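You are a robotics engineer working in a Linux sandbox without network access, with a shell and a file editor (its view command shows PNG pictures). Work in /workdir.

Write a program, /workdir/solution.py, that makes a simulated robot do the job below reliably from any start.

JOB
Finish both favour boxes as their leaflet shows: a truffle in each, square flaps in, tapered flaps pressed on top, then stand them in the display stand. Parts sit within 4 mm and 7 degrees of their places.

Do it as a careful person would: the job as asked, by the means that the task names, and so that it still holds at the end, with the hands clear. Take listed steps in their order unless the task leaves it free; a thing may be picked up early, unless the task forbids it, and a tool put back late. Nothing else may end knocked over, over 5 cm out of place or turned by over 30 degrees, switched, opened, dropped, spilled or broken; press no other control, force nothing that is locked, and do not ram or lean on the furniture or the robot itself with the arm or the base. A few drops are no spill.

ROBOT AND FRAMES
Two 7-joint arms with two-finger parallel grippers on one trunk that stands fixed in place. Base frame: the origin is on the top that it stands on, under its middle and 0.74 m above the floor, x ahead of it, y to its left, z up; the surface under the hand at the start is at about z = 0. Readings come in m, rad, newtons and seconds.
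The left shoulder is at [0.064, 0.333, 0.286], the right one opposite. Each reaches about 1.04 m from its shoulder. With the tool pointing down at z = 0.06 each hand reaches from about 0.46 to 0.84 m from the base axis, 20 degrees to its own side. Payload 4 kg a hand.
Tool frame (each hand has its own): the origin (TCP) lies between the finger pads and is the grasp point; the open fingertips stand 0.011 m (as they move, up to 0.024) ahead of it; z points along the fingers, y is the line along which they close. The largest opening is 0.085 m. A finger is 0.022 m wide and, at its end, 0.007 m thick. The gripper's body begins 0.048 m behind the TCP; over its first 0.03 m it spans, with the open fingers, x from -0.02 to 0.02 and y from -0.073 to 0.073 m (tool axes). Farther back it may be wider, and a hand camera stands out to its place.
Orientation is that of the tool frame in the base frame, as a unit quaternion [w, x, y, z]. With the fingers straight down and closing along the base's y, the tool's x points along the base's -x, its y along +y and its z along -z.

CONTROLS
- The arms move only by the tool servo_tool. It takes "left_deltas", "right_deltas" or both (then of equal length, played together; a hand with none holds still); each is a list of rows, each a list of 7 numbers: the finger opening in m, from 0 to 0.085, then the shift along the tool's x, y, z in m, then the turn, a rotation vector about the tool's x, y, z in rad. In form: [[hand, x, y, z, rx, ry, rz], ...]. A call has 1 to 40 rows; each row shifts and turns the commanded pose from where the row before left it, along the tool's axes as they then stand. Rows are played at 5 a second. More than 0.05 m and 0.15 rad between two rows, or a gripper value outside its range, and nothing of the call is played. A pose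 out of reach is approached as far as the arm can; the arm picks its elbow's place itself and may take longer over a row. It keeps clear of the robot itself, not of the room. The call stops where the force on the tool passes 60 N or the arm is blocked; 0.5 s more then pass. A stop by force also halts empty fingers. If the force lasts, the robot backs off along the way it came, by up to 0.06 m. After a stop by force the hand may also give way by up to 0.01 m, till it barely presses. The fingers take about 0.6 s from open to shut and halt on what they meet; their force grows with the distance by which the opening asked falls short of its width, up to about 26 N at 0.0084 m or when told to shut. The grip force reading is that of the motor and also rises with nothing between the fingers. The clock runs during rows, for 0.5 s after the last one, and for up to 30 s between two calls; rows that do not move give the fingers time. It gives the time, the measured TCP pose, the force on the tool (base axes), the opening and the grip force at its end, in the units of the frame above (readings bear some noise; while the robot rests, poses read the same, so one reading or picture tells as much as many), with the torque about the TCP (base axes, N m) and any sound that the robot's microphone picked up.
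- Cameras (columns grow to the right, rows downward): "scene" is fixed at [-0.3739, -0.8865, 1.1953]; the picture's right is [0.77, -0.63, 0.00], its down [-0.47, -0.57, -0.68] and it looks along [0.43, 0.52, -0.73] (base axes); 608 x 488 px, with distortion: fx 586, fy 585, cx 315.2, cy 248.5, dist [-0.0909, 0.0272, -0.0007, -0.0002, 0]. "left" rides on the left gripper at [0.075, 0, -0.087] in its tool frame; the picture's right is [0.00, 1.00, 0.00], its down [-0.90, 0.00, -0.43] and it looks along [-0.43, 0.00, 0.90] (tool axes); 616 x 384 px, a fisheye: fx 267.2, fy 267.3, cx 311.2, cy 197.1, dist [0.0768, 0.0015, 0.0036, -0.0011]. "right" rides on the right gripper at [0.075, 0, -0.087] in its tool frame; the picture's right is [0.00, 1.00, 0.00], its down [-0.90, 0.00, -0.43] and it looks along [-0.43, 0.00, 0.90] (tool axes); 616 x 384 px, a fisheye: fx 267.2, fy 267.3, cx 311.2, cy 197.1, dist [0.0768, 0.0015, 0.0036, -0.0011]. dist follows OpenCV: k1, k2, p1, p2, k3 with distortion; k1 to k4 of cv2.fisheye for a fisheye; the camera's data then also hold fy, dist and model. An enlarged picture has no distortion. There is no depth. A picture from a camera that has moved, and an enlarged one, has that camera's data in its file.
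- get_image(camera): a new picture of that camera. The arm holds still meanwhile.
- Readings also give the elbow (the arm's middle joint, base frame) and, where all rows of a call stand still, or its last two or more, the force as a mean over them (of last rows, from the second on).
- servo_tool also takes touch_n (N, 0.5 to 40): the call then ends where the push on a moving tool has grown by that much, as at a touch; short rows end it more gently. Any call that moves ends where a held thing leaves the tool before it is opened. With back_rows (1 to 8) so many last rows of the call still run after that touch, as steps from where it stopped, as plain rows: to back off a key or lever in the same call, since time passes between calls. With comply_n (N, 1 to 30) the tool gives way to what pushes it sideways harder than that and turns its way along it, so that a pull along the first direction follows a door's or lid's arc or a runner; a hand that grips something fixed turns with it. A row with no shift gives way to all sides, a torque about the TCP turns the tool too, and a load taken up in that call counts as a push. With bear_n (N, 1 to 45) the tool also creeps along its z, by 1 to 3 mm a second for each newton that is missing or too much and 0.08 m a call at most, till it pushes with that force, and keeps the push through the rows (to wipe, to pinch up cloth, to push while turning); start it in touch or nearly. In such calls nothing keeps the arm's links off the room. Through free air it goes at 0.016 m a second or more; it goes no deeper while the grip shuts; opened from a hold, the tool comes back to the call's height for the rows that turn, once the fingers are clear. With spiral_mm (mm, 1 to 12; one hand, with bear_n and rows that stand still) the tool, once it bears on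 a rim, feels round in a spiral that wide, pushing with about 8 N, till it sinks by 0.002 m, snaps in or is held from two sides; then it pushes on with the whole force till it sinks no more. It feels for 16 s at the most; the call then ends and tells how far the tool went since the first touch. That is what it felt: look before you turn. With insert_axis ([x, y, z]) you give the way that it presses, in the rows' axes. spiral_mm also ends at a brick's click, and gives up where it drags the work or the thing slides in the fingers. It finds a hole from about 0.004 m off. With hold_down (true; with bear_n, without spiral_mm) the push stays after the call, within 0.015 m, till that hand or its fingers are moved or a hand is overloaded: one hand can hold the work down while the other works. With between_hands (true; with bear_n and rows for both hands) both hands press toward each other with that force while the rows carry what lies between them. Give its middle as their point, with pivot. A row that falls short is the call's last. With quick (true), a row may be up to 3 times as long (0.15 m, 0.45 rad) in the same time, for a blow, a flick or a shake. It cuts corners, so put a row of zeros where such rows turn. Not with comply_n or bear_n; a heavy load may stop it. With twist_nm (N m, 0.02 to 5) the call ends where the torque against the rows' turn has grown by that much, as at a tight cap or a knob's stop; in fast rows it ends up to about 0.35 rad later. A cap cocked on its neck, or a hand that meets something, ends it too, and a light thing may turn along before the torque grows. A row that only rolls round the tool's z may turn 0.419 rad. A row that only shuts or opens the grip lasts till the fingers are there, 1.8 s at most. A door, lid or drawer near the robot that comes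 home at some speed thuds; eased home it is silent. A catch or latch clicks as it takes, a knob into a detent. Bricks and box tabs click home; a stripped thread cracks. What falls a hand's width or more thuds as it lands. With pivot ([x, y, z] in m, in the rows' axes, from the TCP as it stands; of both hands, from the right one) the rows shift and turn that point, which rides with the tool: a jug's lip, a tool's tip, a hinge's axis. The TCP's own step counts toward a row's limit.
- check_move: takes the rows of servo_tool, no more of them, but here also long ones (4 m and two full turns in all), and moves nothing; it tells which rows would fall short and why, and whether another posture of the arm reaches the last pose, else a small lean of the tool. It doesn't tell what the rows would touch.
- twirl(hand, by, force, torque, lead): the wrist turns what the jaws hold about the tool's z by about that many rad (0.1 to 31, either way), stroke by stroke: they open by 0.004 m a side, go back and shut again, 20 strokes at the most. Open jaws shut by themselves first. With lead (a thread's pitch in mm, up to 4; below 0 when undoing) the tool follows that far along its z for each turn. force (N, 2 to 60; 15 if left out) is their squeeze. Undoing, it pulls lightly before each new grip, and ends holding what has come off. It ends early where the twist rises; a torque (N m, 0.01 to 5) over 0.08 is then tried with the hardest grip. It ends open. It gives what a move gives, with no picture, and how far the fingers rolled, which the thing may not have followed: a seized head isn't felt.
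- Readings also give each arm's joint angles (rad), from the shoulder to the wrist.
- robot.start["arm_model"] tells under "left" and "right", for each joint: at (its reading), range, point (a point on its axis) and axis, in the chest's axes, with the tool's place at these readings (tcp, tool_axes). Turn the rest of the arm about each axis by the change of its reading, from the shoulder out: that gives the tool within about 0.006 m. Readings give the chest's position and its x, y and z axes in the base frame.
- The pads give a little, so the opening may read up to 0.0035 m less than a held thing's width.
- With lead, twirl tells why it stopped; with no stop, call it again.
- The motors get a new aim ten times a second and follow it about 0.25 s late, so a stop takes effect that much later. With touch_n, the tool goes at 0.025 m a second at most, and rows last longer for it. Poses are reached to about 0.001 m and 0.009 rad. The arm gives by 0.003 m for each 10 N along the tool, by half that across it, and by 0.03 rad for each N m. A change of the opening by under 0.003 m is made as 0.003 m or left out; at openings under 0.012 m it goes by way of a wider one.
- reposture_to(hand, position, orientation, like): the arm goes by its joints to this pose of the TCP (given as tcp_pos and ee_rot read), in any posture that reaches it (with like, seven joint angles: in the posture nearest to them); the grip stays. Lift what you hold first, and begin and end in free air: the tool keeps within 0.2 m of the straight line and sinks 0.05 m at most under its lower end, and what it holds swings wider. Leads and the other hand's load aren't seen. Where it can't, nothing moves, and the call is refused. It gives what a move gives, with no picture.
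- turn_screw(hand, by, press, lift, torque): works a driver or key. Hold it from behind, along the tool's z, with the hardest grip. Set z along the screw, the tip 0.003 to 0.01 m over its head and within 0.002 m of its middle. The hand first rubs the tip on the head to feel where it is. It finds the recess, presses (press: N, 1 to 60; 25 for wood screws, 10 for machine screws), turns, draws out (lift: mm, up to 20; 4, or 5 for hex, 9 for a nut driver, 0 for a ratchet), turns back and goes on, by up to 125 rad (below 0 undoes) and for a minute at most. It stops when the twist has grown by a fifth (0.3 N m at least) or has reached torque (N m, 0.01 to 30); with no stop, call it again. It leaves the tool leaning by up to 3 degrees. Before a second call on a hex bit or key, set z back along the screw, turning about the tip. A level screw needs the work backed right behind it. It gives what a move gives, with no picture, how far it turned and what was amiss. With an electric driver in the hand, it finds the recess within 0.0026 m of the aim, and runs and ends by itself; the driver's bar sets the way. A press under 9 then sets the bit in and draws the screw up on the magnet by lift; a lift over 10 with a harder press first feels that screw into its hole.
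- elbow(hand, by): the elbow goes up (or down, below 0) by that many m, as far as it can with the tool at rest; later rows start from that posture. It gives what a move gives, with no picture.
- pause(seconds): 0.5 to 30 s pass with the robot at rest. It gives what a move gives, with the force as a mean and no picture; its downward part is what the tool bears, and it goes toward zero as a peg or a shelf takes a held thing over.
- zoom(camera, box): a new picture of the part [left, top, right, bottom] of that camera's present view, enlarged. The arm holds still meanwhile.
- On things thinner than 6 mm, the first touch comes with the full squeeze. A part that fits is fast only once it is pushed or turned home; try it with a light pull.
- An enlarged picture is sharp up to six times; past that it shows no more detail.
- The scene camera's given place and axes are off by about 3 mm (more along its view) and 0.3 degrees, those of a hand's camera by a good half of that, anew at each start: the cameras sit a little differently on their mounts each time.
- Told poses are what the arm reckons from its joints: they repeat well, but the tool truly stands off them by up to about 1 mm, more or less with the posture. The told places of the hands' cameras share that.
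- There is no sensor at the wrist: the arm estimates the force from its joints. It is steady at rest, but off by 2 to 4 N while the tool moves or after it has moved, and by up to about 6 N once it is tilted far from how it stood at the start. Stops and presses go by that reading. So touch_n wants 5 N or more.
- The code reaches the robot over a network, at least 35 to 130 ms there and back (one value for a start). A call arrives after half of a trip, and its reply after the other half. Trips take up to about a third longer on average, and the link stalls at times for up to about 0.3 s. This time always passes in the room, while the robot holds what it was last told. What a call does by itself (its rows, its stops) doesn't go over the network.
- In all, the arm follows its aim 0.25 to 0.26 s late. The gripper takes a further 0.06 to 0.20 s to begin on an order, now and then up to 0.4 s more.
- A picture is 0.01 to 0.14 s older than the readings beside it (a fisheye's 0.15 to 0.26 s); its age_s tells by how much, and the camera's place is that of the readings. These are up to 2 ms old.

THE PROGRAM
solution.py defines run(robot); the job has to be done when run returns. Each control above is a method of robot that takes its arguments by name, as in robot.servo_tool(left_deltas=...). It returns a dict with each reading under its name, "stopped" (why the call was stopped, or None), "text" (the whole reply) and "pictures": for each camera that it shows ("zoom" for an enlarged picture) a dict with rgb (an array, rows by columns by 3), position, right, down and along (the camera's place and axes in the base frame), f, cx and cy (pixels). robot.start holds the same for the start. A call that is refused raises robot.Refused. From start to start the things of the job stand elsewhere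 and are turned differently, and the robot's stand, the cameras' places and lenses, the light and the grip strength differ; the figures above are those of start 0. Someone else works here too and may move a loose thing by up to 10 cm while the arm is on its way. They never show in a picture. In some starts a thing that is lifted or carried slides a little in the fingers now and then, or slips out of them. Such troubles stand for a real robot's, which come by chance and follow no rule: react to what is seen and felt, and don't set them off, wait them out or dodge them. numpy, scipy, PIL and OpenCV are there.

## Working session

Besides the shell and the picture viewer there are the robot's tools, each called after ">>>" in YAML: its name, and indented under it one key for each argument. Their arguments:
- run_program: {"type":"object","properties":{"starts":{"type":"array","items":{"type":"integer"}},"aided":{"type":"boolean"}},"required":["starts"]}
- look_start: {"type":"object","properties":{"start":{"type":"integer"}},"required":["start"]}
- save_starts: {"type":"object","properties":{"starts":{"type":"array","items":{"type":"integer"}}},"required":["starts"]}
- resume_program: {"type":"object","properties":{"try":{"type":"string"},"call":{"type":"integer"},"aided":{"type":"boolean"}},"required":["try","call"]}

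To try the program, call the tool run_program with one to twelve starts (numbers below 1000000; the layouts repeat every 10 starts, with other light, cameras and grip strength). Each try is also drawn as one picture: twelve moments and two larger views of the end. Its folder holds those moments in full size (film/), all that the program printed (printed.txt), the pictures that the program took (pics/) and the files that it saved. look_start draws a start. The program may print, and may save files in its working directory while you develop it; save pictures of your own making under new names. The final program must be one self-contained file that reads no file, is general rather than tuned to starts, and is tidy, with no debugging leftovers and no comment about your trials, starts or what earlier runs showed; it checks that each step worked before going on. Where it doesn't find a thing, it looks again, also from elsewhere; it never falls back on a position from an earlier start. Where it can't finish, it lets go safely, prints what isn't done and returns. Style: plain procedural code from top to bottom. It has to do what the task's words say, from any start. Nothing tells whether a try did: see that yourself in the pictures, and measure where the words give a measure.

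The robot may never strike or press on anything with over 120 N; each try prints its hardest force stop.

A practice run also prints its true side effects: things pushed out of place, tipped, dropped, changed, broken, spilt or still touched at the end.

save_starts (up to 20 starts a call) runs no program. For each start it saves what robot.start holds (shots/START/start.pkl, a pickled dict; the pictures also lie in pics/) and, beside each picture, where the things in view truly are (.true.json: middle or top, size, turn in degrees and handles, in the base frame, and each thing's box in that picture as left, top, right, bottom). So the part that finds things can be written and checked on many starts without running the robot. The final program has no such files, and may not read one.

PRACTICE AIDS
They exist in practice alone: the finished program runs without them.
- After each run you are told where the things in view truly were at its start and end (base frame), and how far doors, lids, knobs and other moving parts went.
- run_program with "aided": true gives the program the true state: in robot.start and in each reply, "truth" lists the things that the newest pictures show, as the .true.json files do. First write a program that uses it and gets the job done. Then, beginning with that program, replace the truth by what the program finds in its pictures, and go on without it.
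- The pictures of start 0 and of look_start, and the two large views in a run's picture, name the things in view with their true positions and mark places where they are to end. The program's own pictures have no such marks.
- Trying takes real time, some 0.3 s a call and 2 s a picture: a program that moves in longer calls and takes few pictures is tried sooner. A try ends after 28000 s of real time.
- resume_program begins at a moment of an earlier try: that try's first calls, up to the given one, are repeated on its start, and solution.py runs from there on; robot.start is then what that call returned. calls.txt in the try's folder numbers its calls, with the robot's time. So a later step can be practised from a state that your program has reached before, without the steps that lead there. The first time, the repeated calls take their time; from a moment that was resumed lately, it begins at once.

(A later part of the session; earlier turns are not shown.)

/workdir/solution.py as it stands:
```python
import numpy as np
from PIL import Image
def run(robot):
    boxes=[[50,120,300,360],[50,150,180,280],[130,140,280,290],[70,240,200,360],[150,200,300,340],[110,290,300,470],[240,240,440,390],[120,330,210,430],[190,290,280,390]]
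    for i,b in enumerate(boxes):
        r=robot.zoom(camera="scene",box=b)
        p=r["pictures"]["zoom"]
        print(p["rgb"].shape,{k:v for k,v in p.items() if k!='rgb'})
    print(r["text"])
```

>>> run_program:
  starts: [1]
  aided: true

```text
start 1: the program ran to its end; ended at 1 s after 9 calls; force stops 0; side effects: none; picture: runs/003_start1/film.png
truly, at the start (base frame, m): display stand middle [0.25, -0.147, 0.011], turned -85.0 degrees; favour box middle [0.113, 0.193, 0.07], turned -88.0 degrees; wrapped truffle middle [0.07, -0.144, 0.015], turned 148.0 degrees; favour box middle [0.118, 0.063, 0.07], turned -88.0 degrees; wrapped truffle middle [0.099, -0.229, 0.015], turned 109.0 degrees; favour box leaflet middle [0.436, -0.043, 0.133], turned -91.0 degrees; second favour box back square flap middle [0.137, 0.047, 0.143], turned to 6.0 degrees (shut 90.0, open 6.0); second favour box back tapered flap middle [0.139, 0.084, 0.143], turned to -15.0 degrees (shut 90.0, open -15.0); second favour box front tapered flap middle [0.101, 0.042, 0.144], turned to -16.0 degrees (shut 90.0, open -16.0); second favour box front square flap middle [0.103, 0.079, 0.144], turned to 5.0 degrees (shut 90.0, open 5.0); first favour box back square flap middle [0.132, 0.177, 0.143], turned to 6.0 degrees (shut 90.0, open 6.0); first favour box back tapered flap middle [0.134, 0.214, 0.143], turned to -15.0 degrees (shut 90.0, open -15.0); first favour box front tapered flap middle [0.095, 0.172, 0.144], turned to -16.0 degrees (shut 90.0, open -16.0); folded cream t-shirt middle [0.312, -0.655, 0.031], turned -89.0 degrees; first favour box front square flap middle [0.097, 0.209, 0.144], turned to 5.0 degrees (shut 90.0, open 5.0);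 folded cream t-shirt middle [0.315, -0.651, 0.01], turned -91.0 degrees
truly, at the end (base frame, m): display stand middle [0.25, -0.147, 0.011], turned -85.0 degrees; favour box middle [0.113, 0.193, 0.07], turned -88.0 degrees; wrapped truffle middle [0.07, -0.144, 0.015], turned 148.0 degrees; favour box middle [0.118, 0.063, 0.07], turned -88.0 degrees; wrapped truffle middle [0.099, -0.229, 0.015], turned 109.0 degrees; favour box leaflet middle [0.436, -0.043, 0.133], turned -91.0 degrees; second favour box back square flap middle [0.137, 0.047, 0.143], turned to 6.0 degrees (shut 90.0, open 6.0); second favour box back tapered flap middle [0.139, 0.084, 0.143], turned to -15.0 degrees (shut 90.0, open -15.0); second favour box front tapered flap middle [0.101, 0.042, 0.144], turned to -16.0 degrees (shut 90.0, open -16.0); second favour box front square flap middle [0.103, 0.079, 0.144], turned to 5.0 degrees (shut 90.0, open 5.0); first favour box back square flap middle [0.132, 0.177, 0.143], turned to 6.0 degrees (shut 90.0, open 6.0); first favour box back tapered flap middle [0.134, 0.214, 0.143], turned to -15.0 degrees (shut 90.0, open -15.0); first favour box front tapered flap middle [0.095, 0.172, 0.144], turned to -16.0 degrees (shut 90.0, open -16.0); folded cream t-shirt middle [0.312, -0.655, 0.031], turned -89.0 degrees; first favour box front square flap middle [0.097, 0.209, 0.144], turned to 5.0 degrees (shut 90.0, open 5.0); folded cream t-shirt middle [0.315, -0.651, 0.01], turned -91.0 degrees
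truly, parts that move: second favour box back square flap turns from 90 (shut) to 6 (open) degrees: 6 at the start, 6 to 6 on the way, 6 at the end; second favour box back tapered flap turns from 90 (shut) to -15 (open) degrees: -15 at the start, -15 to -15 on the way, -15 at the end; second favour box front tapered flap turns from 90 (shut) to -16 (open) degrees: -16 at the start, -16 to -16 on the way, -16 at the end; second favour box front square flap turns from 90 (shut) to 5 (open) degrees: 5 at the start, 5 to 5 on the way, 5 at the end; first favour box back square flap turns from 90 (shut) to 6 (open) degrees: 6 at the start, 6 to 6 on the way, 6 at the end; first favour box back tapered flap turns from 90 (shut) to -15 (open) degrees: -15 at the start, -15 to -15 on the way, -15 at the end; first favour box front tapered flap turns from 90 (shut) to -16 (open) degrees: -16 at the start, -16 to -16 on the way, -16 at the end; first favour box front square flap turns from 90 (shut) to 5 (open) degrees: 5 at the start, 5 to 5 on the way, 5 at the end
(486, 608, 3) {'position': array([-0.4711,  0.464 ,  0.6461]), 'right': array([-0.6889, -0.7248,  0.    ]), 'down': array([-0.3512,  0.3338, -0.8748]), 'along': array([ 0.6341, -0.6027, -0.4845]), 'f': 1207.6, 'cx': 587.3, 'cy': 260.2, 'age_s': 0.098}
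(486, 608, 3) {'position': array([-0.4711,  0.464 ,  0.6461]), 'right': array([-0.6889, -0.7248,  0.    ]), 'down': array([-0.3512,  0.3338, -0.8748]), 'along': array([ 0.6341, -0.6027, -0.4845]), 'f': 2232.8, 'cx': 1048.1, 'cy': 368.3, 'age_s': 0.048}
(486, 608, 3) {'position': array([-0.4711,  0.464 ,  0.6461]), 'right': array([-0.6889, -0.7248,  0.    ]), 'down': array([-0.3512,  0.3338, -0.8748]), 'along': array([ 0.6341, -0.6027, -0.4845]), 'f': 1950.8, 'cx': 660.1, 'cy': 351.7, 'age_s': 0.074}
(486, 608, 3) {'position': array([-0.4711,  0.464 ,  0.6461]), 'right': array([-0.6889, -0.7248,  0.    ]), 'down': array([-0.3512,  0.3338, -0.8748]), 'along': array([ 0.6341, -0.6027, -0.4845]), 'f': 2421.2, 'cx': 1029.7, 'cy': 34.1, 'age_s': 0.044}
(486, 608, 3) {'position': array([-0.4711,  0.464 ,  0.6461]), 'right': array([-0.6889, -0.7248,  0.    ]), 'down': array([-0.3512,  0.3338, -0.8748]), 'along': array([ 0.6341, -0.6027, -0.4845]), 'f': 2095.7, 'cx': 616.9, 'cy': 168.0, 'age_s': 0.091}
(486, 608, 3) {'position': array([-0.4711,  0.464 ,  0.6461]), 'right': array([-0.6889, -0.7248,  0.    ]), 'down': array([-0.3512,  0.3338, -0.8748]), 'along': array([ 0.6341, -0.6027, -0.4845]), 'f': 1597.5, 'cx': 599.0, 'cy': -109.1, 'age_s': 0.051}
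(486, 608, 3) {'position': array([-0.4711,  0.464 ,  0.6461]), 'right': array([-0.6889, -0.7248,  0.    ]), 'down': array([-0.3512,  0.3338, -0.8748]), 'along': array([ 0.6341, -0.6027, -0.4845]), 'f': 1836.2, 'cx': 228.1, 'cy': 40.2, 'age_s': 0.067}
(486, 608, 3) {'position': array([-0.4711,  0.464 ,  0.6461]), 'right': array([-0.6889, -0.7248,  0.    ]), 'down': array([-0.3512,  0.3338, -0.8748]), 'along': array([ 0.6341, -0.6027, -0.4845]), 'f': 2873.7, 'cx': 1021.8, 'cy': -387.0, 'age_s': 0.084}
(486, 608, 3) {'position': array([-0.4711,  0.464 ,  0.6461]), 'right': array([-0.6889, -0.7248,  0.    ]), 'down': array([-0.3512,  0.3338, -0.8748]), 'along': array([ 0.6341, -0.6027, -0.4845]), 'f': 2920.4, 'cx': 691.3, 'cy': -199.8, 'age_s': 0.044}
4.80 times; it has an f, cx and cy of its own
```

```bash
cd /workdir; ls -R runs/003_start1; cat > mont.py <<'EOF'
import sys
from PIL import Image
def mont(files,out,cols=3,scale=1.0):
    ims=[Image.open(f).convert('RGB') for f in files]
    w=max(i.width for i in ims);h=max(i.height for i in ims)
    rows=(len(ims)+cols-1)//cols
    W=Image.new('RGB',(w*cols,h*rows))
    for k,i in enumerate(ims): W.paste(i,(w*(k%cols),h*(k//cols)))
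    if scale!=1: W=W.resize((int(W.width*scale),int(W.height*scale)),Image.LANCZOS)
    W.save(out)
if __name__=='__main__':
    mont(sys.argv[4:],sys.argv[1],int(sys.argv[2]),float(sys.argv[3]))
EOF
python3 mont.py pics/m.png 3 1 runs/003_start1/pics/*zoom*.png
```

```text
runs/003_start1:
calls.txt
film
film.png
pics
printed.txt
solution.py

runs/003_start1/film:
00_0s.png
01_0s.png
02_0s.png
03_0s.png
04_0s.png
05_0s.png
06_1s.png
07_1s.png
08_1s.png
09_1s.png
10_1s.png
11_1s.png

runs/003_start1/pics:
000_left.json
000_left.png
000_right.json
000_right.png
000_scene.json
000_scene.png
001_zoom.json
001_zoom.png
002_zoom.json
002_zoom.png
003_zoom.json
003_zoom.png
004_zoom.json
004_zoom.png
005_zoom.json
005_zoom.png
006_zoom.json
006_zoom.png
007_zoom.json
007_zoom.png
008_zoom.json
008_zoom.png
009_zoom.json
009_zoom.png
```

View /workdir/pics/m.png

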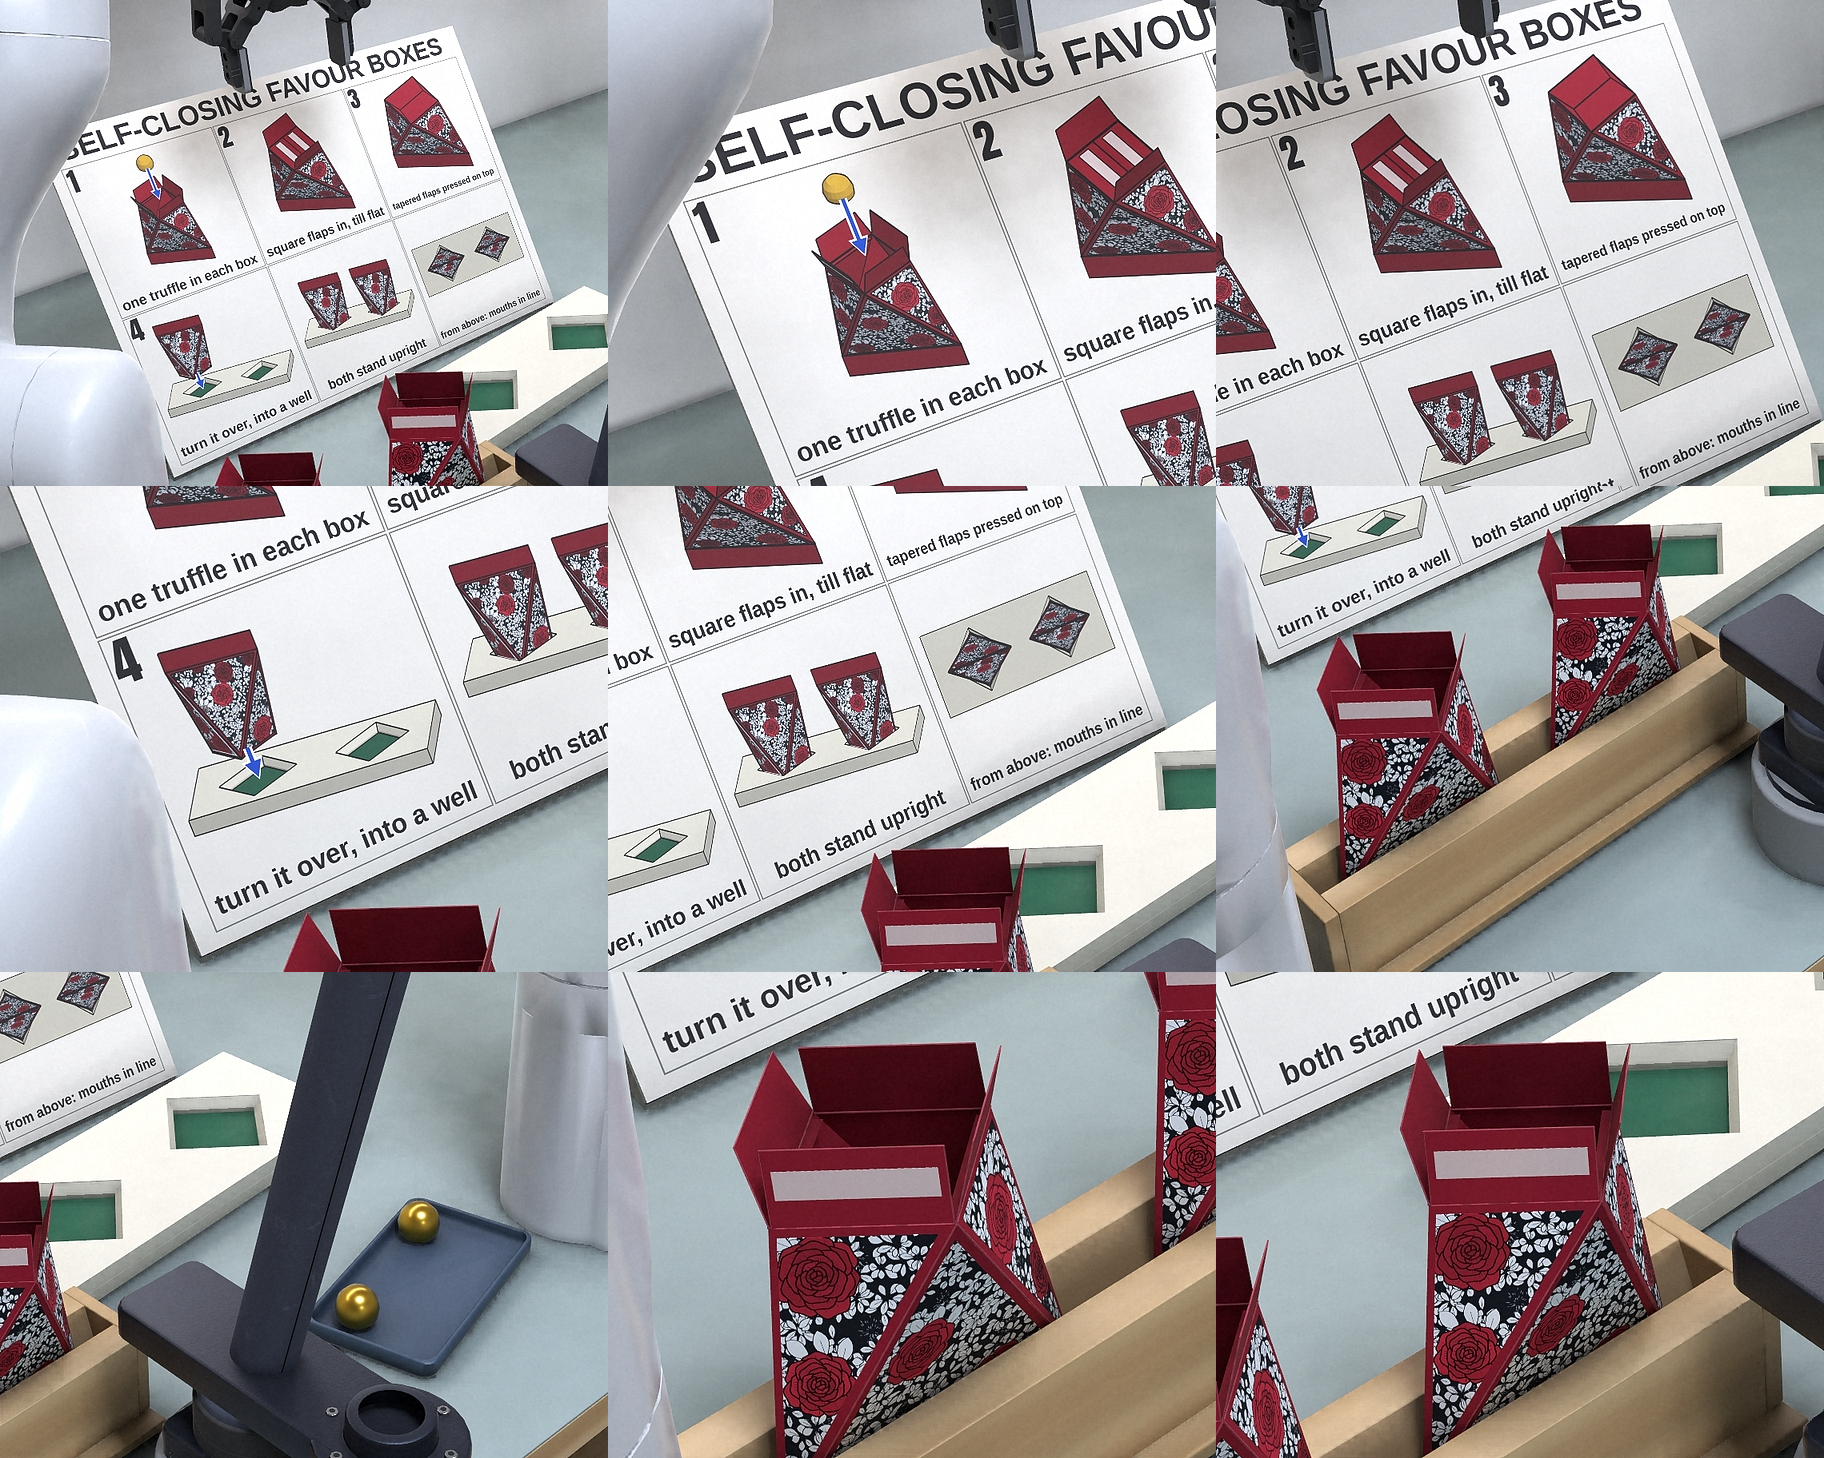

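View /workdir/runs/003_start1/film.png

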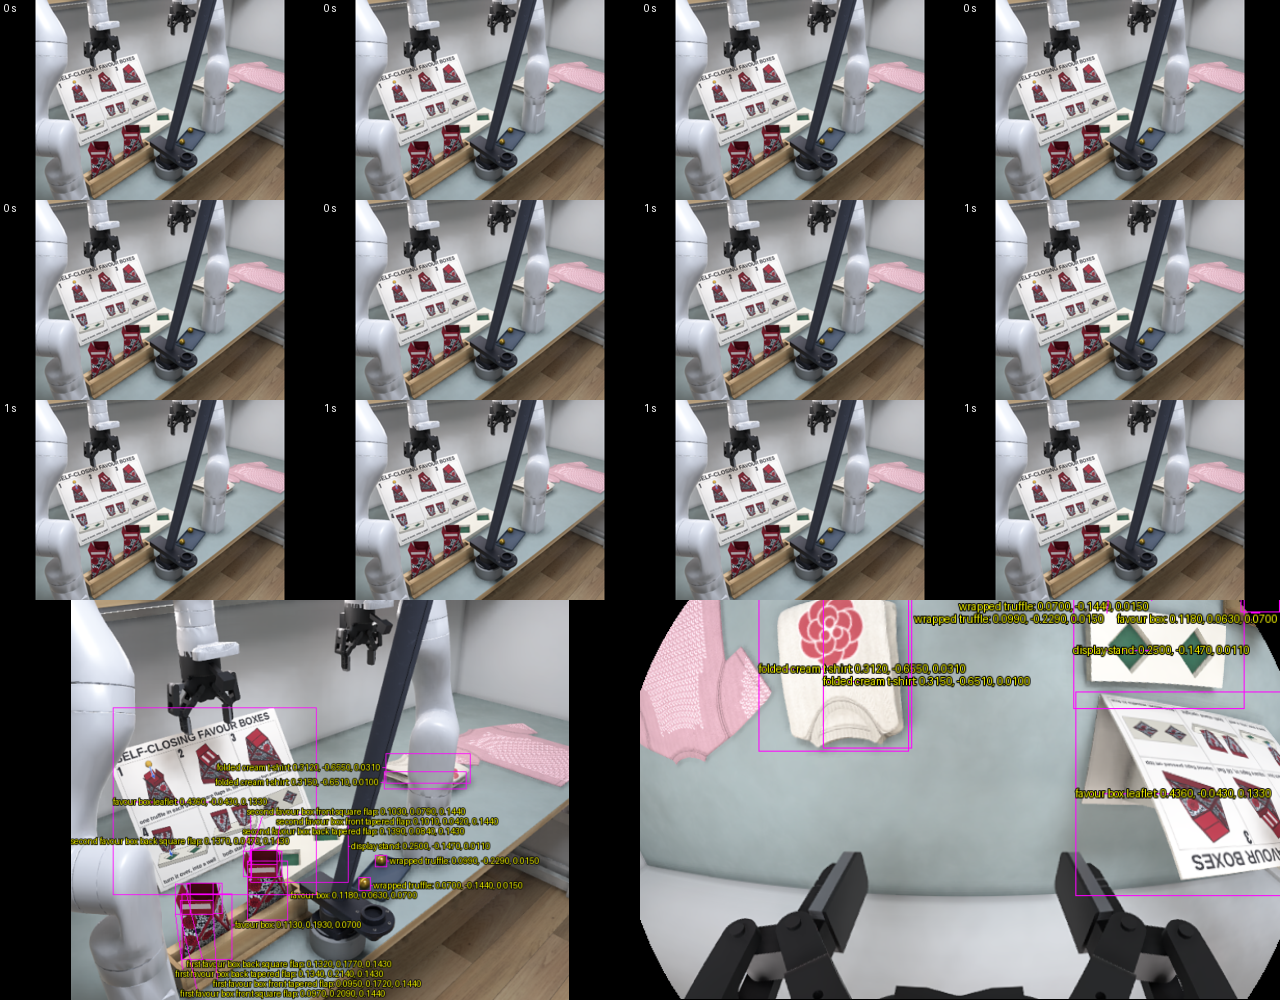

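```bash
cd /workdir; cat > lib.py <<'EOF'
import numpy as np, cv2, time
from scipy.spatial.transform import Rotation as Rot
np.set_printoptions(precision=4,suppress=True,linewidth=200)
S={}
def rv(v): return Rot.from_rotvec(np.asarray(v,float)).as_matrix()
def q2R(q): return Rot.from_quat([q[1],q[2],q[3],q[0]]).as_matrix()
def R2q(R):
    x,y,z,w=Rot.from_matrix(R).as_quat(); return [float(w),float(x),float(y),float(z)]
def unit(v):
    v=np.asarray(v,float); return v/np.linalg.norm(v)
def frame(z,x):
    z=unit(z); x=np.asarray(x,float); x=unit(x-z*(x@z)); return np.column_stack([x,np.cross(z,x),z])
def down(az):
    "tool down, camera side toward azimuth az (deg)"
    a=np.radians(az); return frame([0,0,-1],[np.cos(a),np.sin(a),0])
def setup(robot):
    S['robot']=robot; S['r']=robot.start
    S['grip']={h:min(0.085,robot.start[h+'_gripper_width']) for h in('left','right')}
    if 'arm_model' in robot.start: S['model']=robot.start['arm_model']
    S['chest']=np.array(robot.start['chest position'])
def pose(h):
    r=S['r']; return np.array(r[h+'_tcp_pos']),q2R(r[h+'_ee_rot'])
def joints(h): return np.array(S['r'][h+'_joint angles'])
def fk(h,q):
    m=S['model'][h]; R=np.eye(3); t=S['chest'].copy(); P=[];A=[]
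    for i in range(7):
        p=np.array(m['point'][i]); a=unit(m['axis'][i])
        P.append(R@p+t); A.append(R@a)
        Ri=rv(a*(q[i]-m['at'][i])); t=t+R@(p-Ri@p); R=R@Ri
    return R@np.array(m['tcp'])+t, R@np.array(m['tool_axes']).T, np.array(P),np.array(A)
def ik(h,p,R,q0,it=100):
    q=np.array(q0,float); rg=np.array(S['model'][h]['range']); lo=rg[:,0]+0.03; hi=rg[:,1]-0.03
    for k in range(it):
        t,Rt,P,A=fk(h,q)
        e=np.r_[p-t,0.3*Rot.from_matrix(R@Rt.T).as_rotvec()]
        if np.linalg.norm(e)<3e-4: return q,True
        J=np.vstack([np.cross(A,t-P).T,0.3*A.T])
        free=np.ones(7,bool)
        for _ in range(3):
            Jf=J*free
            dq=Jf.T@np.linalg.solve(Jf@Jf.T+1e-4*np.eye(6),e)
            bad=((q<=lo+1e-6)&(dq<0))|((q>=hi-1e-6)&(dq>0))
            if not bad.any(): break
            free&=~bad
        dq*=min(1,0.3/np.abs(dq).max())
        q=np.clip(q+dq,lo,hi)
    return q,False
def rows_to(p0,R0,p1,R1,g,step=0.04,turn=0.12,g0=None):
    w=Rot.from_matrix(R0.T@R1).as_rotvec()
    n=max(1,int(np.ceil(max(np.linalg.norm(p1-p0)/step,np.linalg.norm(w)/turn))))
    out=[]
    for i in range(n):
        Ri=R0@rv(w*i/n)
        gi=g if g0 is None else g0+(g-g0)*(i+1)/n
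        out.append([float(gi)]+[float(v) for v in Ri.T@(p1-p0)/n]+[float(v) for v in w/n])
    return out
def servo(h,rows,**kw):
    for i in range(0,len(rows),40):
        r=S['robot'].servo_tool(**{h+'_deltas':rows[i:i+40]},**kw); S['r']=r
        S['grip'][h]=rows[min(i+39,len(rows)-1)][0]
        if r['stopped']: print('  STOP',h,r['stopped']); break
    return r
def move(h,p=None,R=None,g=None,step=0.04,turn=0.12,ramp=False,**kw):
    p0,R0=pose(h); p=p0 if p is None else np.array(p,float); R=R0 if R is None else R
    g0=S['grip'][h]
    g=g0 if g is None else g
    r=servo(h,rows_to(p0,R0,p,R,g,step,turn,g0 if ramp else None),**kw)
    p1,R1=pose(h)
    print(f"{r['t']:.1f} {h} at {p1} err {(p1-p)*1000} mm {np.linalg.norm(Rot.from_matrix(R1@R.T).as_rotvec()):.3f} q {joints(h).round(2)} F {r[h+'_ft_force']} w {r[h+'_gripper_width']} gf {r[h+'_grasp_force']}")
    return r
def grip(h,g,n=1):
    r=servo(h,[[g,0,0,0,0,0,0]]*n); print(f"{r['t']:.1f} {h} grip {g} w {r[h+'_gripper_width']} gf {r[h+'_grasp_force']} F {r[h+'_ft_force']}"); return r
def repost(h,p,R,like=None):
    kw={} if like is None else {'like':[float(v) for v in like]}
    r=S['robot'].reposture_to(hand=h,position=[float(v) for v in p],orientation=R2q(R),**kw); S['r']=r
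    print(f"{r['t']:.1f} {h} repost {pose(h)[0]} q {joints(h).round(2)} stop {r['stopped']}"); return r
def pic(c):
    r=S['robot'].get_image(camera=c); S['truth']=r.get('truth'); return r['pictures'][c]
def zoom(c,box):
    r=S['robot'].zoom(camera=c,box=[int(v) for v in box]); S['truth']=r.get('truth'); return r['pictures']['zoom']
def project(c,P):
    P=np.atleast_2d(P)-np.array(c['position'])
    x=P@np.array(c['right']);y=P@np.array(c['down']);z=P@np.array(c['along'])
    m=c.get('model'); k=c.get('dist')
    if m=='fisheye':
        r=np.hypot(x,y)+1e-12; t=np.arctan2(r,z); t2=t*t
        s=t*(1+t2*(k[0]+t2*(k[1]+t2*(k[2]+t2*k[3]))))/r; u=x*s;v=y*s
    else:
        u=x/z;v=y/z
        if m:
            r2=u*u+v*v; s=1+r2*(k[0]+r2*(k[1]+r2*k[4]))
            u,v=u*s+2*k[2]*u*v+k[3]*(r2+2*u*u), v*s+k[2]*(r2+2*v*v)+2*k[3]*u*v
    return np.column_stack([c['cx']+c['f']*u,c['cy']+c.get('fy',c['f'])*v])
def rays(c,uv):
    uv=np.atleast_2d(np.asarray(uv,float)); m=c.get('model')
    K=np.array([[c['f'],0,c['cx']],[0,c.get('fy',c['f']),c['cy']],[0,0,1.]])
    if m=='fisheye': n=cv2.fisheye.undistortPoints(uv[:,None],K,np.array(c['dist'],float))[:,0]
    elif m: n=cv2.undistortPoints(uv[:,None],K,np.array(c['dist'],float))[:,0]
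    else: n=(uv-K[:2,2])/np.diag(K)[:2]
    d=n[:,:1]*np.array(c['right'])+n[:,1:]*np.array(c['down'])+np.array(c['along'])
    return d/np.linalg.norm(d,axis=1,keepdims=True)
def onplane(c,uv,z):
    d=rays(c,uv); o=np.array(c['position']); return o+d*((z-o[2])/d[:,2])[:,None]
def zoom_at(c,cam,P,half):
    u,v=project(cam,P)[0]; return zoom(c,[max(0,u-half),max(0,v-half*0.8),u+half,v+half*0.8])
def things(name,truth=None):
    t=truth if truth is not None else S['truth']
    if isinstance(t,dict): t=t['things']
    return [x for x in t if x['name']==name]
def flaps():
    t=S['truth']
    if isinstance(t,dict): t=t['things']
    print('   flaps',{x['name'].replace('favour box ','').replace(' flap',''):x['now'] for x in sorted(t,key=lambda x:x['name']) if 'flap' in x['name']},[(x['centre'],x['yaw'],x['tilt']) for x in t if x['name']=='favour box'])
EOF
cat > t1.py <<'EOF'
from lib import *
import pickle,json
class Rb: pass
rb=Rb(); rb.start=pickle.load(open('shots/1/start.pkl','rb')); setup(rb)
for h in('left','right'):
    t,R,P,A=fk(h,joints(h)); print(t,pose(h)[0]); print(R,pose(h)[1])
    t,R,P,A=fk(h,np.zeros(7)); print(t,R,P,A,sep='\n')
    print(ik(h,np.array([.11,.18,.14]),down(0),joints(h)))
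EOF
python3 t1.py; python3 -c "
from PIL import Image
for i in (5,6): Image.open(f'shots/{i}/pics/000_scene.png').resize((1216,976),Image.LANCZOS).save(f'pics/s{i}.png')
"
```

```text
[ 0.3757 -0.0074  0.3151] [ 0.3761 -0.0074  0.3154]
[[-1.      0.0014 -0.    ]
 [ 0.0013  1.     -0.0027]
 [ 0.     -0.0027 -1.    ]] [[-1.     0.     0.002]
 [-0.     1.    -0.004]
 [-0.002 -0.004 -1.   ]]
[0.0599 0.3289 1.3304]
[[-1.     -0.0001  0.0001]
 [ 0.0001 -1.     -0.0001]
 [ 0.0001 -0.0001  1.    ]]
[[0.06   0.3302 0.1574]
 [0.06   0.3356 0.2857]
 [0.06   0.342  0.4961]
 [0.0599 0.3356 0.7065]
 [0.0599 0.3292 0.9149]
 [0.0599 0.329  1.0209]
 [0.0599 0.3289 1.1883]]
[[ 0.      0.     -1.    ]
 [ 0.0001  1.      0.    ]
 [-0.0001  0.      1.    ]
 [ 0.      1.      0.    ]
 [-0.     -0.      1.    ]
 [ 0.0001  1.      0.    ]
 [ 0.0001 -0.0001  1.    ]]
(array([ 0.564 ,  1.3667, -2.3503,  2.5007,  0.7735,  1.8106,  3.0243]), False)
[ 0.4012 -0.4671  0.3521] [ 0.4012 -0.4672  0.3521]
[[-1.     -0.0028  0.001 ]
 [-0.0028  1.     -0.0011]
 [-0.001  -0.0011 -1.    ]] [[-1.    -0.002  0.   ]
 [-0.002  1.    -0.002]
 [ 0.    -0.002 -1.   ]]
[ 0.06   -0.3287  1.3304]
[[-1.     -0.     -0.0001]
 [ 0.     -1.     -0.0002]
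 [-0.0001 -0.0002  1.    ]]
[[ 0.06   -0.3298  0.1574]
 [ 0.06   -0.3352  0.2857]
 [ 0.06   -0.3415  0.4961]
 [ 0.06   -0.3352  0.7065]
 [ 0.06   -0.3289  0.915 ]
 [ 0.06   -0.3287  1.0209]
 [ 0.06   -0.3286  1.1883]]
[[ 0.      0.      1.    ]
 [-0.      1.      0.    ]
 [ 0.      0.0001 -1.    ]
 [-0.0001  1.      0.    ]
 [ 0.0002  0.0001 -1.    ]
 [-0.      1.      0.0001]
 [ 0.0001  0.0002 -1.    ]]
(array([ 1.5214,  0.6368,  0.0829,  1.5225, -0.0592,  0.9849, -1.4219]), True)
```

View /workdir/pics/s6.png

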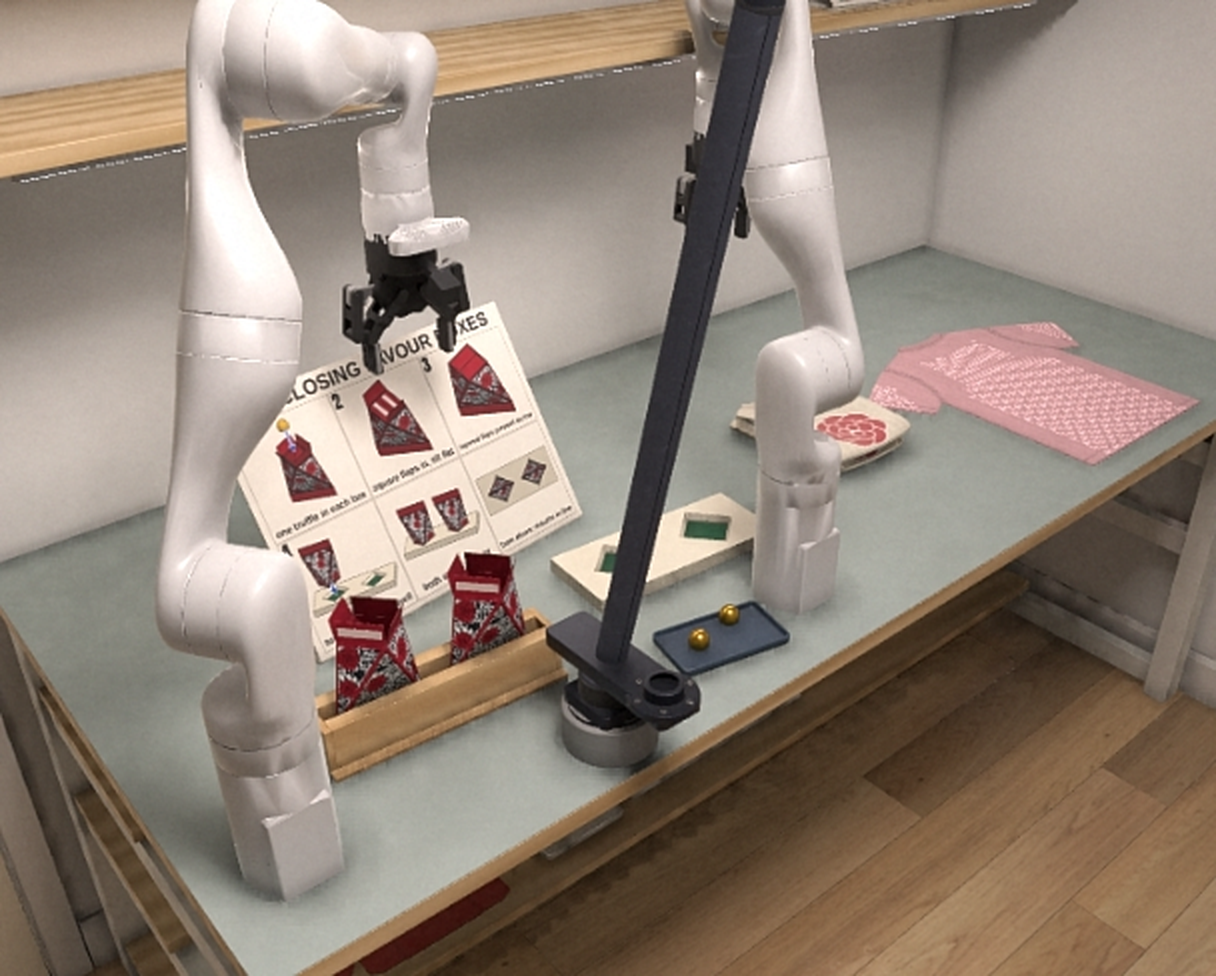

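```bash
cd /workdir; cat > mk.sh <<'EOF'
#!/bin/bash
cat lib.py "$1" > solution.py
EOF
chmod +x mk.sh; cat > e1.py <<'EOF'
def run(robot):
    setup(robot)
    print(robot.start['truth'] if 0 else type(robot.start['truth']))
    move('left',[0.33,0.0,0.38],down(180))
    move('left',[0.30,0.42,0.38],down(180))
    move('right',[0.33,-0.3,0.38],down(-90))
    move('right',[0.22,-0.08,0.36],down(0))
    c=pic('right')
    move('right',[0.13,0.12,0.26],down(0))
    c=pic('right')
    move('right',[0.118,0.063,0.20],down(47))
    c=pic('right'); zoom_at('right',c,[0.118,0.063,0.13],70)
    move('right',[0.118,0.063,0.20],down(137))
    c=pic('right'); zoom_at('right',c,[0.118,0.063,0.13],70)
    move('right',[0.113,0.193,0.20],down(137))
    r=robot.check_move(right_deltas=[[0.08,0,0,0.1,0,0,0],[0.08,0,0,0.0,0,0,3]])
    print(r)
    r=robot.check_move(right_deltas=[[0.08,0,0,0.03,0,0,0]])
    print(r)
    r=move('right',[0.113,0.193,0.20],down(137))
    print(r.keys(), r['text'])
    pic('scene')
EOF
./mk.sh e1.py
```

```text
(no output)
```

>>> run_program:
  starts: [1]
  aided: true

```text
start 1: the program ran to its end; ended at 22 s after 18 calls; force stops 0; side effects: none; picture: runs/004_start1/film.png
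truly, at the start (base frame, m): display stand middle [0.25, -0.147, 0.011], turned -85.0 degrees; favour box middle [0.113, 0.193, 0.07], turned -88.0 degrees; wrapped truffle middle [0.07, -0.144, 0.015], turned 148.0 degrees; favour box middle [0.118, 0.063, 0.07], turned -88.0 degrees; wrapped truffle middle [0.099, -0.229, 0.015], turned 109.0 degrees; favour box leaflet middle [0.436, -0.043, 0.133], turned -91.0 degrees; second favour box back square flap middle [0.137, 0.047, 0.143], turned to 6.0 degrees (shut 90.0, open 6.0); second favour box back tapered flap middle [0.139, 0.084, 0.143], turned to -15.0 degrees (shut 90.0, open -15.0); second favour box front tapered flap middle [0.101, 0.042, 0.144], turned to -16.0 degrees (shut 90.0, open -16.0); second favour box front square flap middle [0.103, 0.079, 0.144], turned to 5.0 degrees (shut 90.0, open 5.0); first favour box back square flap middle [0.132, 0.177, 0.143], turned to 6.0 degrees (shut 90.0, open 6.0); first favour box back tapered flap middle [0.134, 0.214, 0.143], turned to -15.0 degrees (shut 90.0, open -15.0); first favour box front tapered flap middle [0.095, 0.172, 0.144], turned to -16.0 degrees (shut 90.0, open -16.0); folded cream t-shirt middle [0.312, -0.655, 0.031], turned -89.0 degrees; first favour box front square flap middle [0.097, 0.209, 0.144], turned to 5.0 degrees (shut 90.0, open 5.0); folded cream t-shirt middle [0.315, -0.651, 0.01], turned -91.0 degrees
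truly, at the end (base frame, m): display stand middle [0.25, -0.147, 0.011], turned -85.0 degrees; favour box middle [0.113, 0.193, 0.07], turned -88.0 degrees; wrapped truffle middle [0.07, -0.144, 0.015], turned 148.0 degrees; favour box middle [0.118, 0.063, 0.07], turned -88.0 degrees; wrapped truffle middle [0.099, -0.229, 0.015], turned 109.0 degrees; first favour box front square flap middle [0.097, 0.209, 0.144], turned to 5.0 degrees (shut 90.0, open 5.0); first favour box back square flap middle [0.132, 0.177, 0.143], turned to 6.0 degrees (shut 90.0, open 6.0); first favour box front tapered flap middle [0.095, 0.172, 0.144], turned to -16.0 degrees (shut 90.0, open -16.0); first favour box back tapered flap middle [0.134, 0.214, 0.143], turned to -15.0 degrees (shut 90.0, open -15.0); second favour box back tapered flap middle [0.139, 0.084, 0.143], turned to -15.0 degrees (shut 90.0, open -15.0); second favour box front square flap middle [0.103, 0.079, 0.144], turned to 5.0 degrees (shut 90.0, open 5.0); second favour box back square flap middle [0.137, 0.047, 0.143], turned to 6.0 degrees (shut 90.0, open 6.0); second favour box front tapered flap middle [0.101, 0.042, 0.144], turned to -16.0 degrees (shut 90.0, open -16.0); box cradle middle [0.114, 0.128, 0.029], turned -88.0 degrees; favour box leaflet middle [0.436, -0.043, 0.133], turned -91.0 degrees; truffle tray middle [0.066, -0.194, 0.006], turned -75.0 degrees
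truly, parts that move: second favour box back square flap turns from 90 (shut) to 6 (open) degrees: 6 at the start, 6 to 6 on the way, 6 at the end; second favour box back tapered flap turns from 90 (shut) to -15 (open) degrees: -15 at the start, -15 to -15 on the way, -15 at the end; second favour box front tapered flap turns from 90 (shut) to -16 (open) degrees: -16 at the start, -16 to -16 on the way, -16 at the end; second favour box front square flap turns from 90 (shut) to 5 (open) degrees: 5 at the start, 5 to 5 on the way, 5 at the end; first favour box back square flap turns from 90 (shut) to 6 (open) degrees: 6 at the start, 6 to 6 on the way, 6 at the end; first favour box back tapered flap turns from 90 (shut) to -15 (open) degrees: -15 at the start, -15 to -15 on the way, -15 at the end; first favour box front tapered flap turns from 90 (shut) to -16 (open) degrees: -16 at the start, -16 to -16 on the way, -16 at the end; first favour box front square flap turns from 90 (shut) to 5 (open) degrees: 5 at the start, 5 to 5 on the way, 5 at the end
: 'second favour box front square flap', 'centre': [0.103, 0.079, 0.144], 'handles': [[0.103, 0.079, 0.151]], 'moves': 'turns', 'axis': [0.68, 0.74, -0.02], 'pivot': [0.102, 0.08, 0.131], 'now': 5.0, 'shut_open': [90.0, 5.0]}, {'name': 'second favour box back square flap', 'centre': [0.137, 0.047, 0.143], 'handles': [[0.137, 0.048, 0.15]], 'moves': 'turns', 'axis': [-0.68, -0.74, 0.02], 'pivot': [0.138, 0.047, 0.13], 'now': 6.0, 'shut_open': [90.0, 6.0]}, {'name': 'second favour box front tapered flap', 'centre': [0.101, 0.042, 0.144], 'handles': [[0.1, 0.041, 0.151]], 'moves': 'turns', 'axis': [-0.74, 0.68, 0.02], 'pivot': [0.103, 0.045, 0.132], 'now': -16.0, 'shut_open': [90.0, -16.0]}, {'name': 'box cradle', 'centre':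 [0.114, 0.128, 0.029], 'size': [0.276, 0.08, 0.058], 'yaw': -88.0, 'tilt': 0, 'foot_top_z': [0.0, 0.058]}, {'name': 'favour box leaflet', 'centre': [0.436, -0.043, 0.133], 'size': [0.42, 0.193, 0.265], 'yaw': -91.0, 'tilt': 0, 'foot_top_z': [0.0, 0.265]}, {'name': 'truffle tray', 'centre': [0.066, -0.194, 0.006], 'size': [0.14, 0.08, 0.012], 'yaw': -75.0, 'tilt': 0, 'foot_top_z': [0.0, 0.012]}], 'pictures': {}}
22.3 right at [0.1123 0.1936 0.201 ] err [-0.7  0.6  1. ] mm 0.006 q [ 1.34  0.61 -0.22  1.37  0.14  1.18  0.81] F [1.2, 0.3, -0.4] w 0.0853 gf 0.1
dict_keys(['stopped', 'text', 't', 'left_tcp_pos', 'left_ee_rot', 'left_ft_force', 'left_moment', 'left_gripper_width', 'left_grasp_force', 'left_joint angles', 'left_elbow', 'right_tcp_pos', 'right_ee_rot', 'right_ft_force', 'right_moment', 'right_gripper_width', 'right_grasp_force', 'right_joint angles', 'right_elbow', "right joints allow a turn about the tool's z of", 'chest position', 'chest axes', 'truth', 'pictures']) t: 22.3
left_tcp_pos: [0.3007, 0.4203, 0.3824]
left_ee_rot: [-0.002, 0.001, 1.0, 0.003]
left_ft_force: [1.8, 1.0, 0.8]
left_moment: [-0.17, 0.36, 0.0]
left_gripper_width: 0.0853
left_grasp_force: 0.1
left_joint angles: [0.981, -0.349, 0.925, 1.763, 0.281, 1.597, 3.063]
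left_elbow: [-0.011, 0.4499, 0.6831]
right_tcp_pos: [0.1123, 0.1936, 0.201]
right_ee_rot: [0.001, 0.369, 0.929, 0.0]
right_ft_force: [1.2, 0.3, -0.4]
right_moment: [0.11, 0.14, 0.01]
right_gripper_width: 0.0853
right_grasp_force: 0.1
right_joint angles: [1.34, 0.613, -0.222, 1.368, 0.14, 1.176, 0.808]
right_elbow: [0.1212, -0.0971, 0.6309]
right joints allow a turn about the tool's z of: [0.0, -2.793]
chest position: [-0.0, 0.0002, 0.2857]
chest axes: [[1.0, 0.0, 0.0], [0.0, 1.0, 0.0], [0.0, 0.0, 1.0]]
```

```bash
cd /workdir; cut -c1-420 runs/004_start1/printed.txt | head -14; ls runs/004_start1/pics/*.png; python3 mont.py pics/m.png 3 1 $(ls runs/004_start1/pics/*.png | grep -v 000_)
```

```text
<class 'list'>
1.0 left at [ 0.3295 -0.0002  0.3803] err [-0.5 -0.2  0.3] mm 0.007 q [ 0.89  0.26  0.02  1.31 -0.    1.56  2.26] F [2.4, 0.1, 1.1] w 0.0853 gf 0.0
4.0 left at [0.3007 0.4206 0.3825] err [0.7 0.6 2.5] mm 0.004 q [ 0.98 -0.35  0.93  1.76  0.28  1.6   3.07] F [1.8, 0.8, 0.8] w 0.0853 gf 0.1
7.5 right at [ 0.3301 -0.2998  0.3797] err [ 0.1  0.2 -0.3] mm 0.007 q [ 0.95 -0.17  0.7   1.74  0.11  1.53 -1.83] F [0.2, -0.6, -1.5] w 0.0853 gf 0.1
11.0 right at [ 0.2205 -0.0792  0.3617] err [0.5 0.8 1.7] mm 0.003 q [ 1.37 -0.04  0.35  1.73  0.02  1.46 -1.02] F [2.2, 0.3, -1.0] w 0.0853 gf 0.0
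13.3 right at [0.1304 0.1208 0.261 ] err [0.4 0.8 1. ] mm 0.006 q [ 1.59  0.39  0.26  1.53 -0.11  1.23 -1.32] F [0.4, -0.6, -1.0] w 0.0853 gf 0.0
15.5 right at [0.1189 0.0628 0.1999] err [ 0.9 -0.2 -0.1] mm 0.009 q [ 1.47  0.32  0.06  1.84 -0.02  0.97 -0.58] F [0.8, 0.4, -0.3] w 0.0853 gf 0.1
19.3 right at [0.1173 0.0629 0.1999] err [-0.7 -0.1 -0.1] mm 0.010 q [ 1.22  0.35 -0.27  1.82  0.1   1.    0.87] F [0.8, 1.2, -0.8] w 0.0853 gf 0.0
21.1 right at [0.1138 0.1928 0.1997] err [ 0.8 -0.2 -0.3] mm 0.004 q [ 1.34  0.61 -0.22  1.37  0.14  1.18  0.82] F [-0.2, 1.0, -0.5] w 0.0853 gf 0.0
{'stopped': None, 'text': 'right hand would fall short: row 2 (row 2: the arm would meet the other arm; short by 0.0 m and 2.88 rad; another posture of the arm reaches the last pose)', 'right hand would fall short': 'row 2 (row 2: the arm would meet the other arm; short by 0.0 m and 2.88 rad; another posture of the arm reaches the last pose)', 'truth': [{'name': 'display stand', 'centre': [0.25, -0.147, 0.011], 'size
{'stopped': None, 'text': 'every row is in reach', 'every row is in reach': '', 'truth': [{'name': 'display stand', 'centre': [0.25, -0.147, 0.011], 'size': [0.27, 0.11, 0.021], 'yaw': -85.0, 'tilt': 0, 'foot_top_z': [0.0, 0.021]}, {'name': 'favour box', 'centre': [0.113, 0.193, 0.07], 'size': [0.1, 0.071, 0.123], 'yaw': -88.0, 'tilt': 179, 'foot_top_z': [0.007, 0.132]}, {'name': 'wrapped truffle', 'centre': [0.07, -
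22.3 right at [0.1123 0.1936 0.201 ] err [-0.7  0.6  1. ] mm 0.006 q [ 1.34  0.61 -0.22  1.37  0.14  1.18  0.81] F [1.2, 0.3, -0.4] w 0.0853 gf 0.1
dict_keys(['stopped', 'text', 't', 'left_tcp_pos', 'left_ee_rot', 'left_ft_force', 'left_moment', 'left_gripper_width', 'left_grasp_force', 'left_joint angles', 'left_elbow', 'right_tcp_pos', 'right_ee_rot', 'right_ft_force', 'right_moment', 'right_gripper_width', 'right_grasp_force', 'right_joint angles', 'right_elbow', "right joints allow a turn about the tool's z of", 'chest position', 'chest axes', 'truth', 'pict
left_tcp_pos: [0.3007, 0.4203, 0.3824]
runs/004_start1/pics/000_left.png
runs/004_start1/pics/000_right.png
runs/004_start1/pics/000_scene.png
runs/004_start1/pics/006_right.png
runs/004_start1/pics/009_right.png
runs/004_start1/pics/011_right.png
runs/004_start1/pics/012_zoom.png
runs/004_start1/pics/015_right.png
runs/004_start1/pics/016_zoom.png
runs/004_start1/pics/021_scene.png
```

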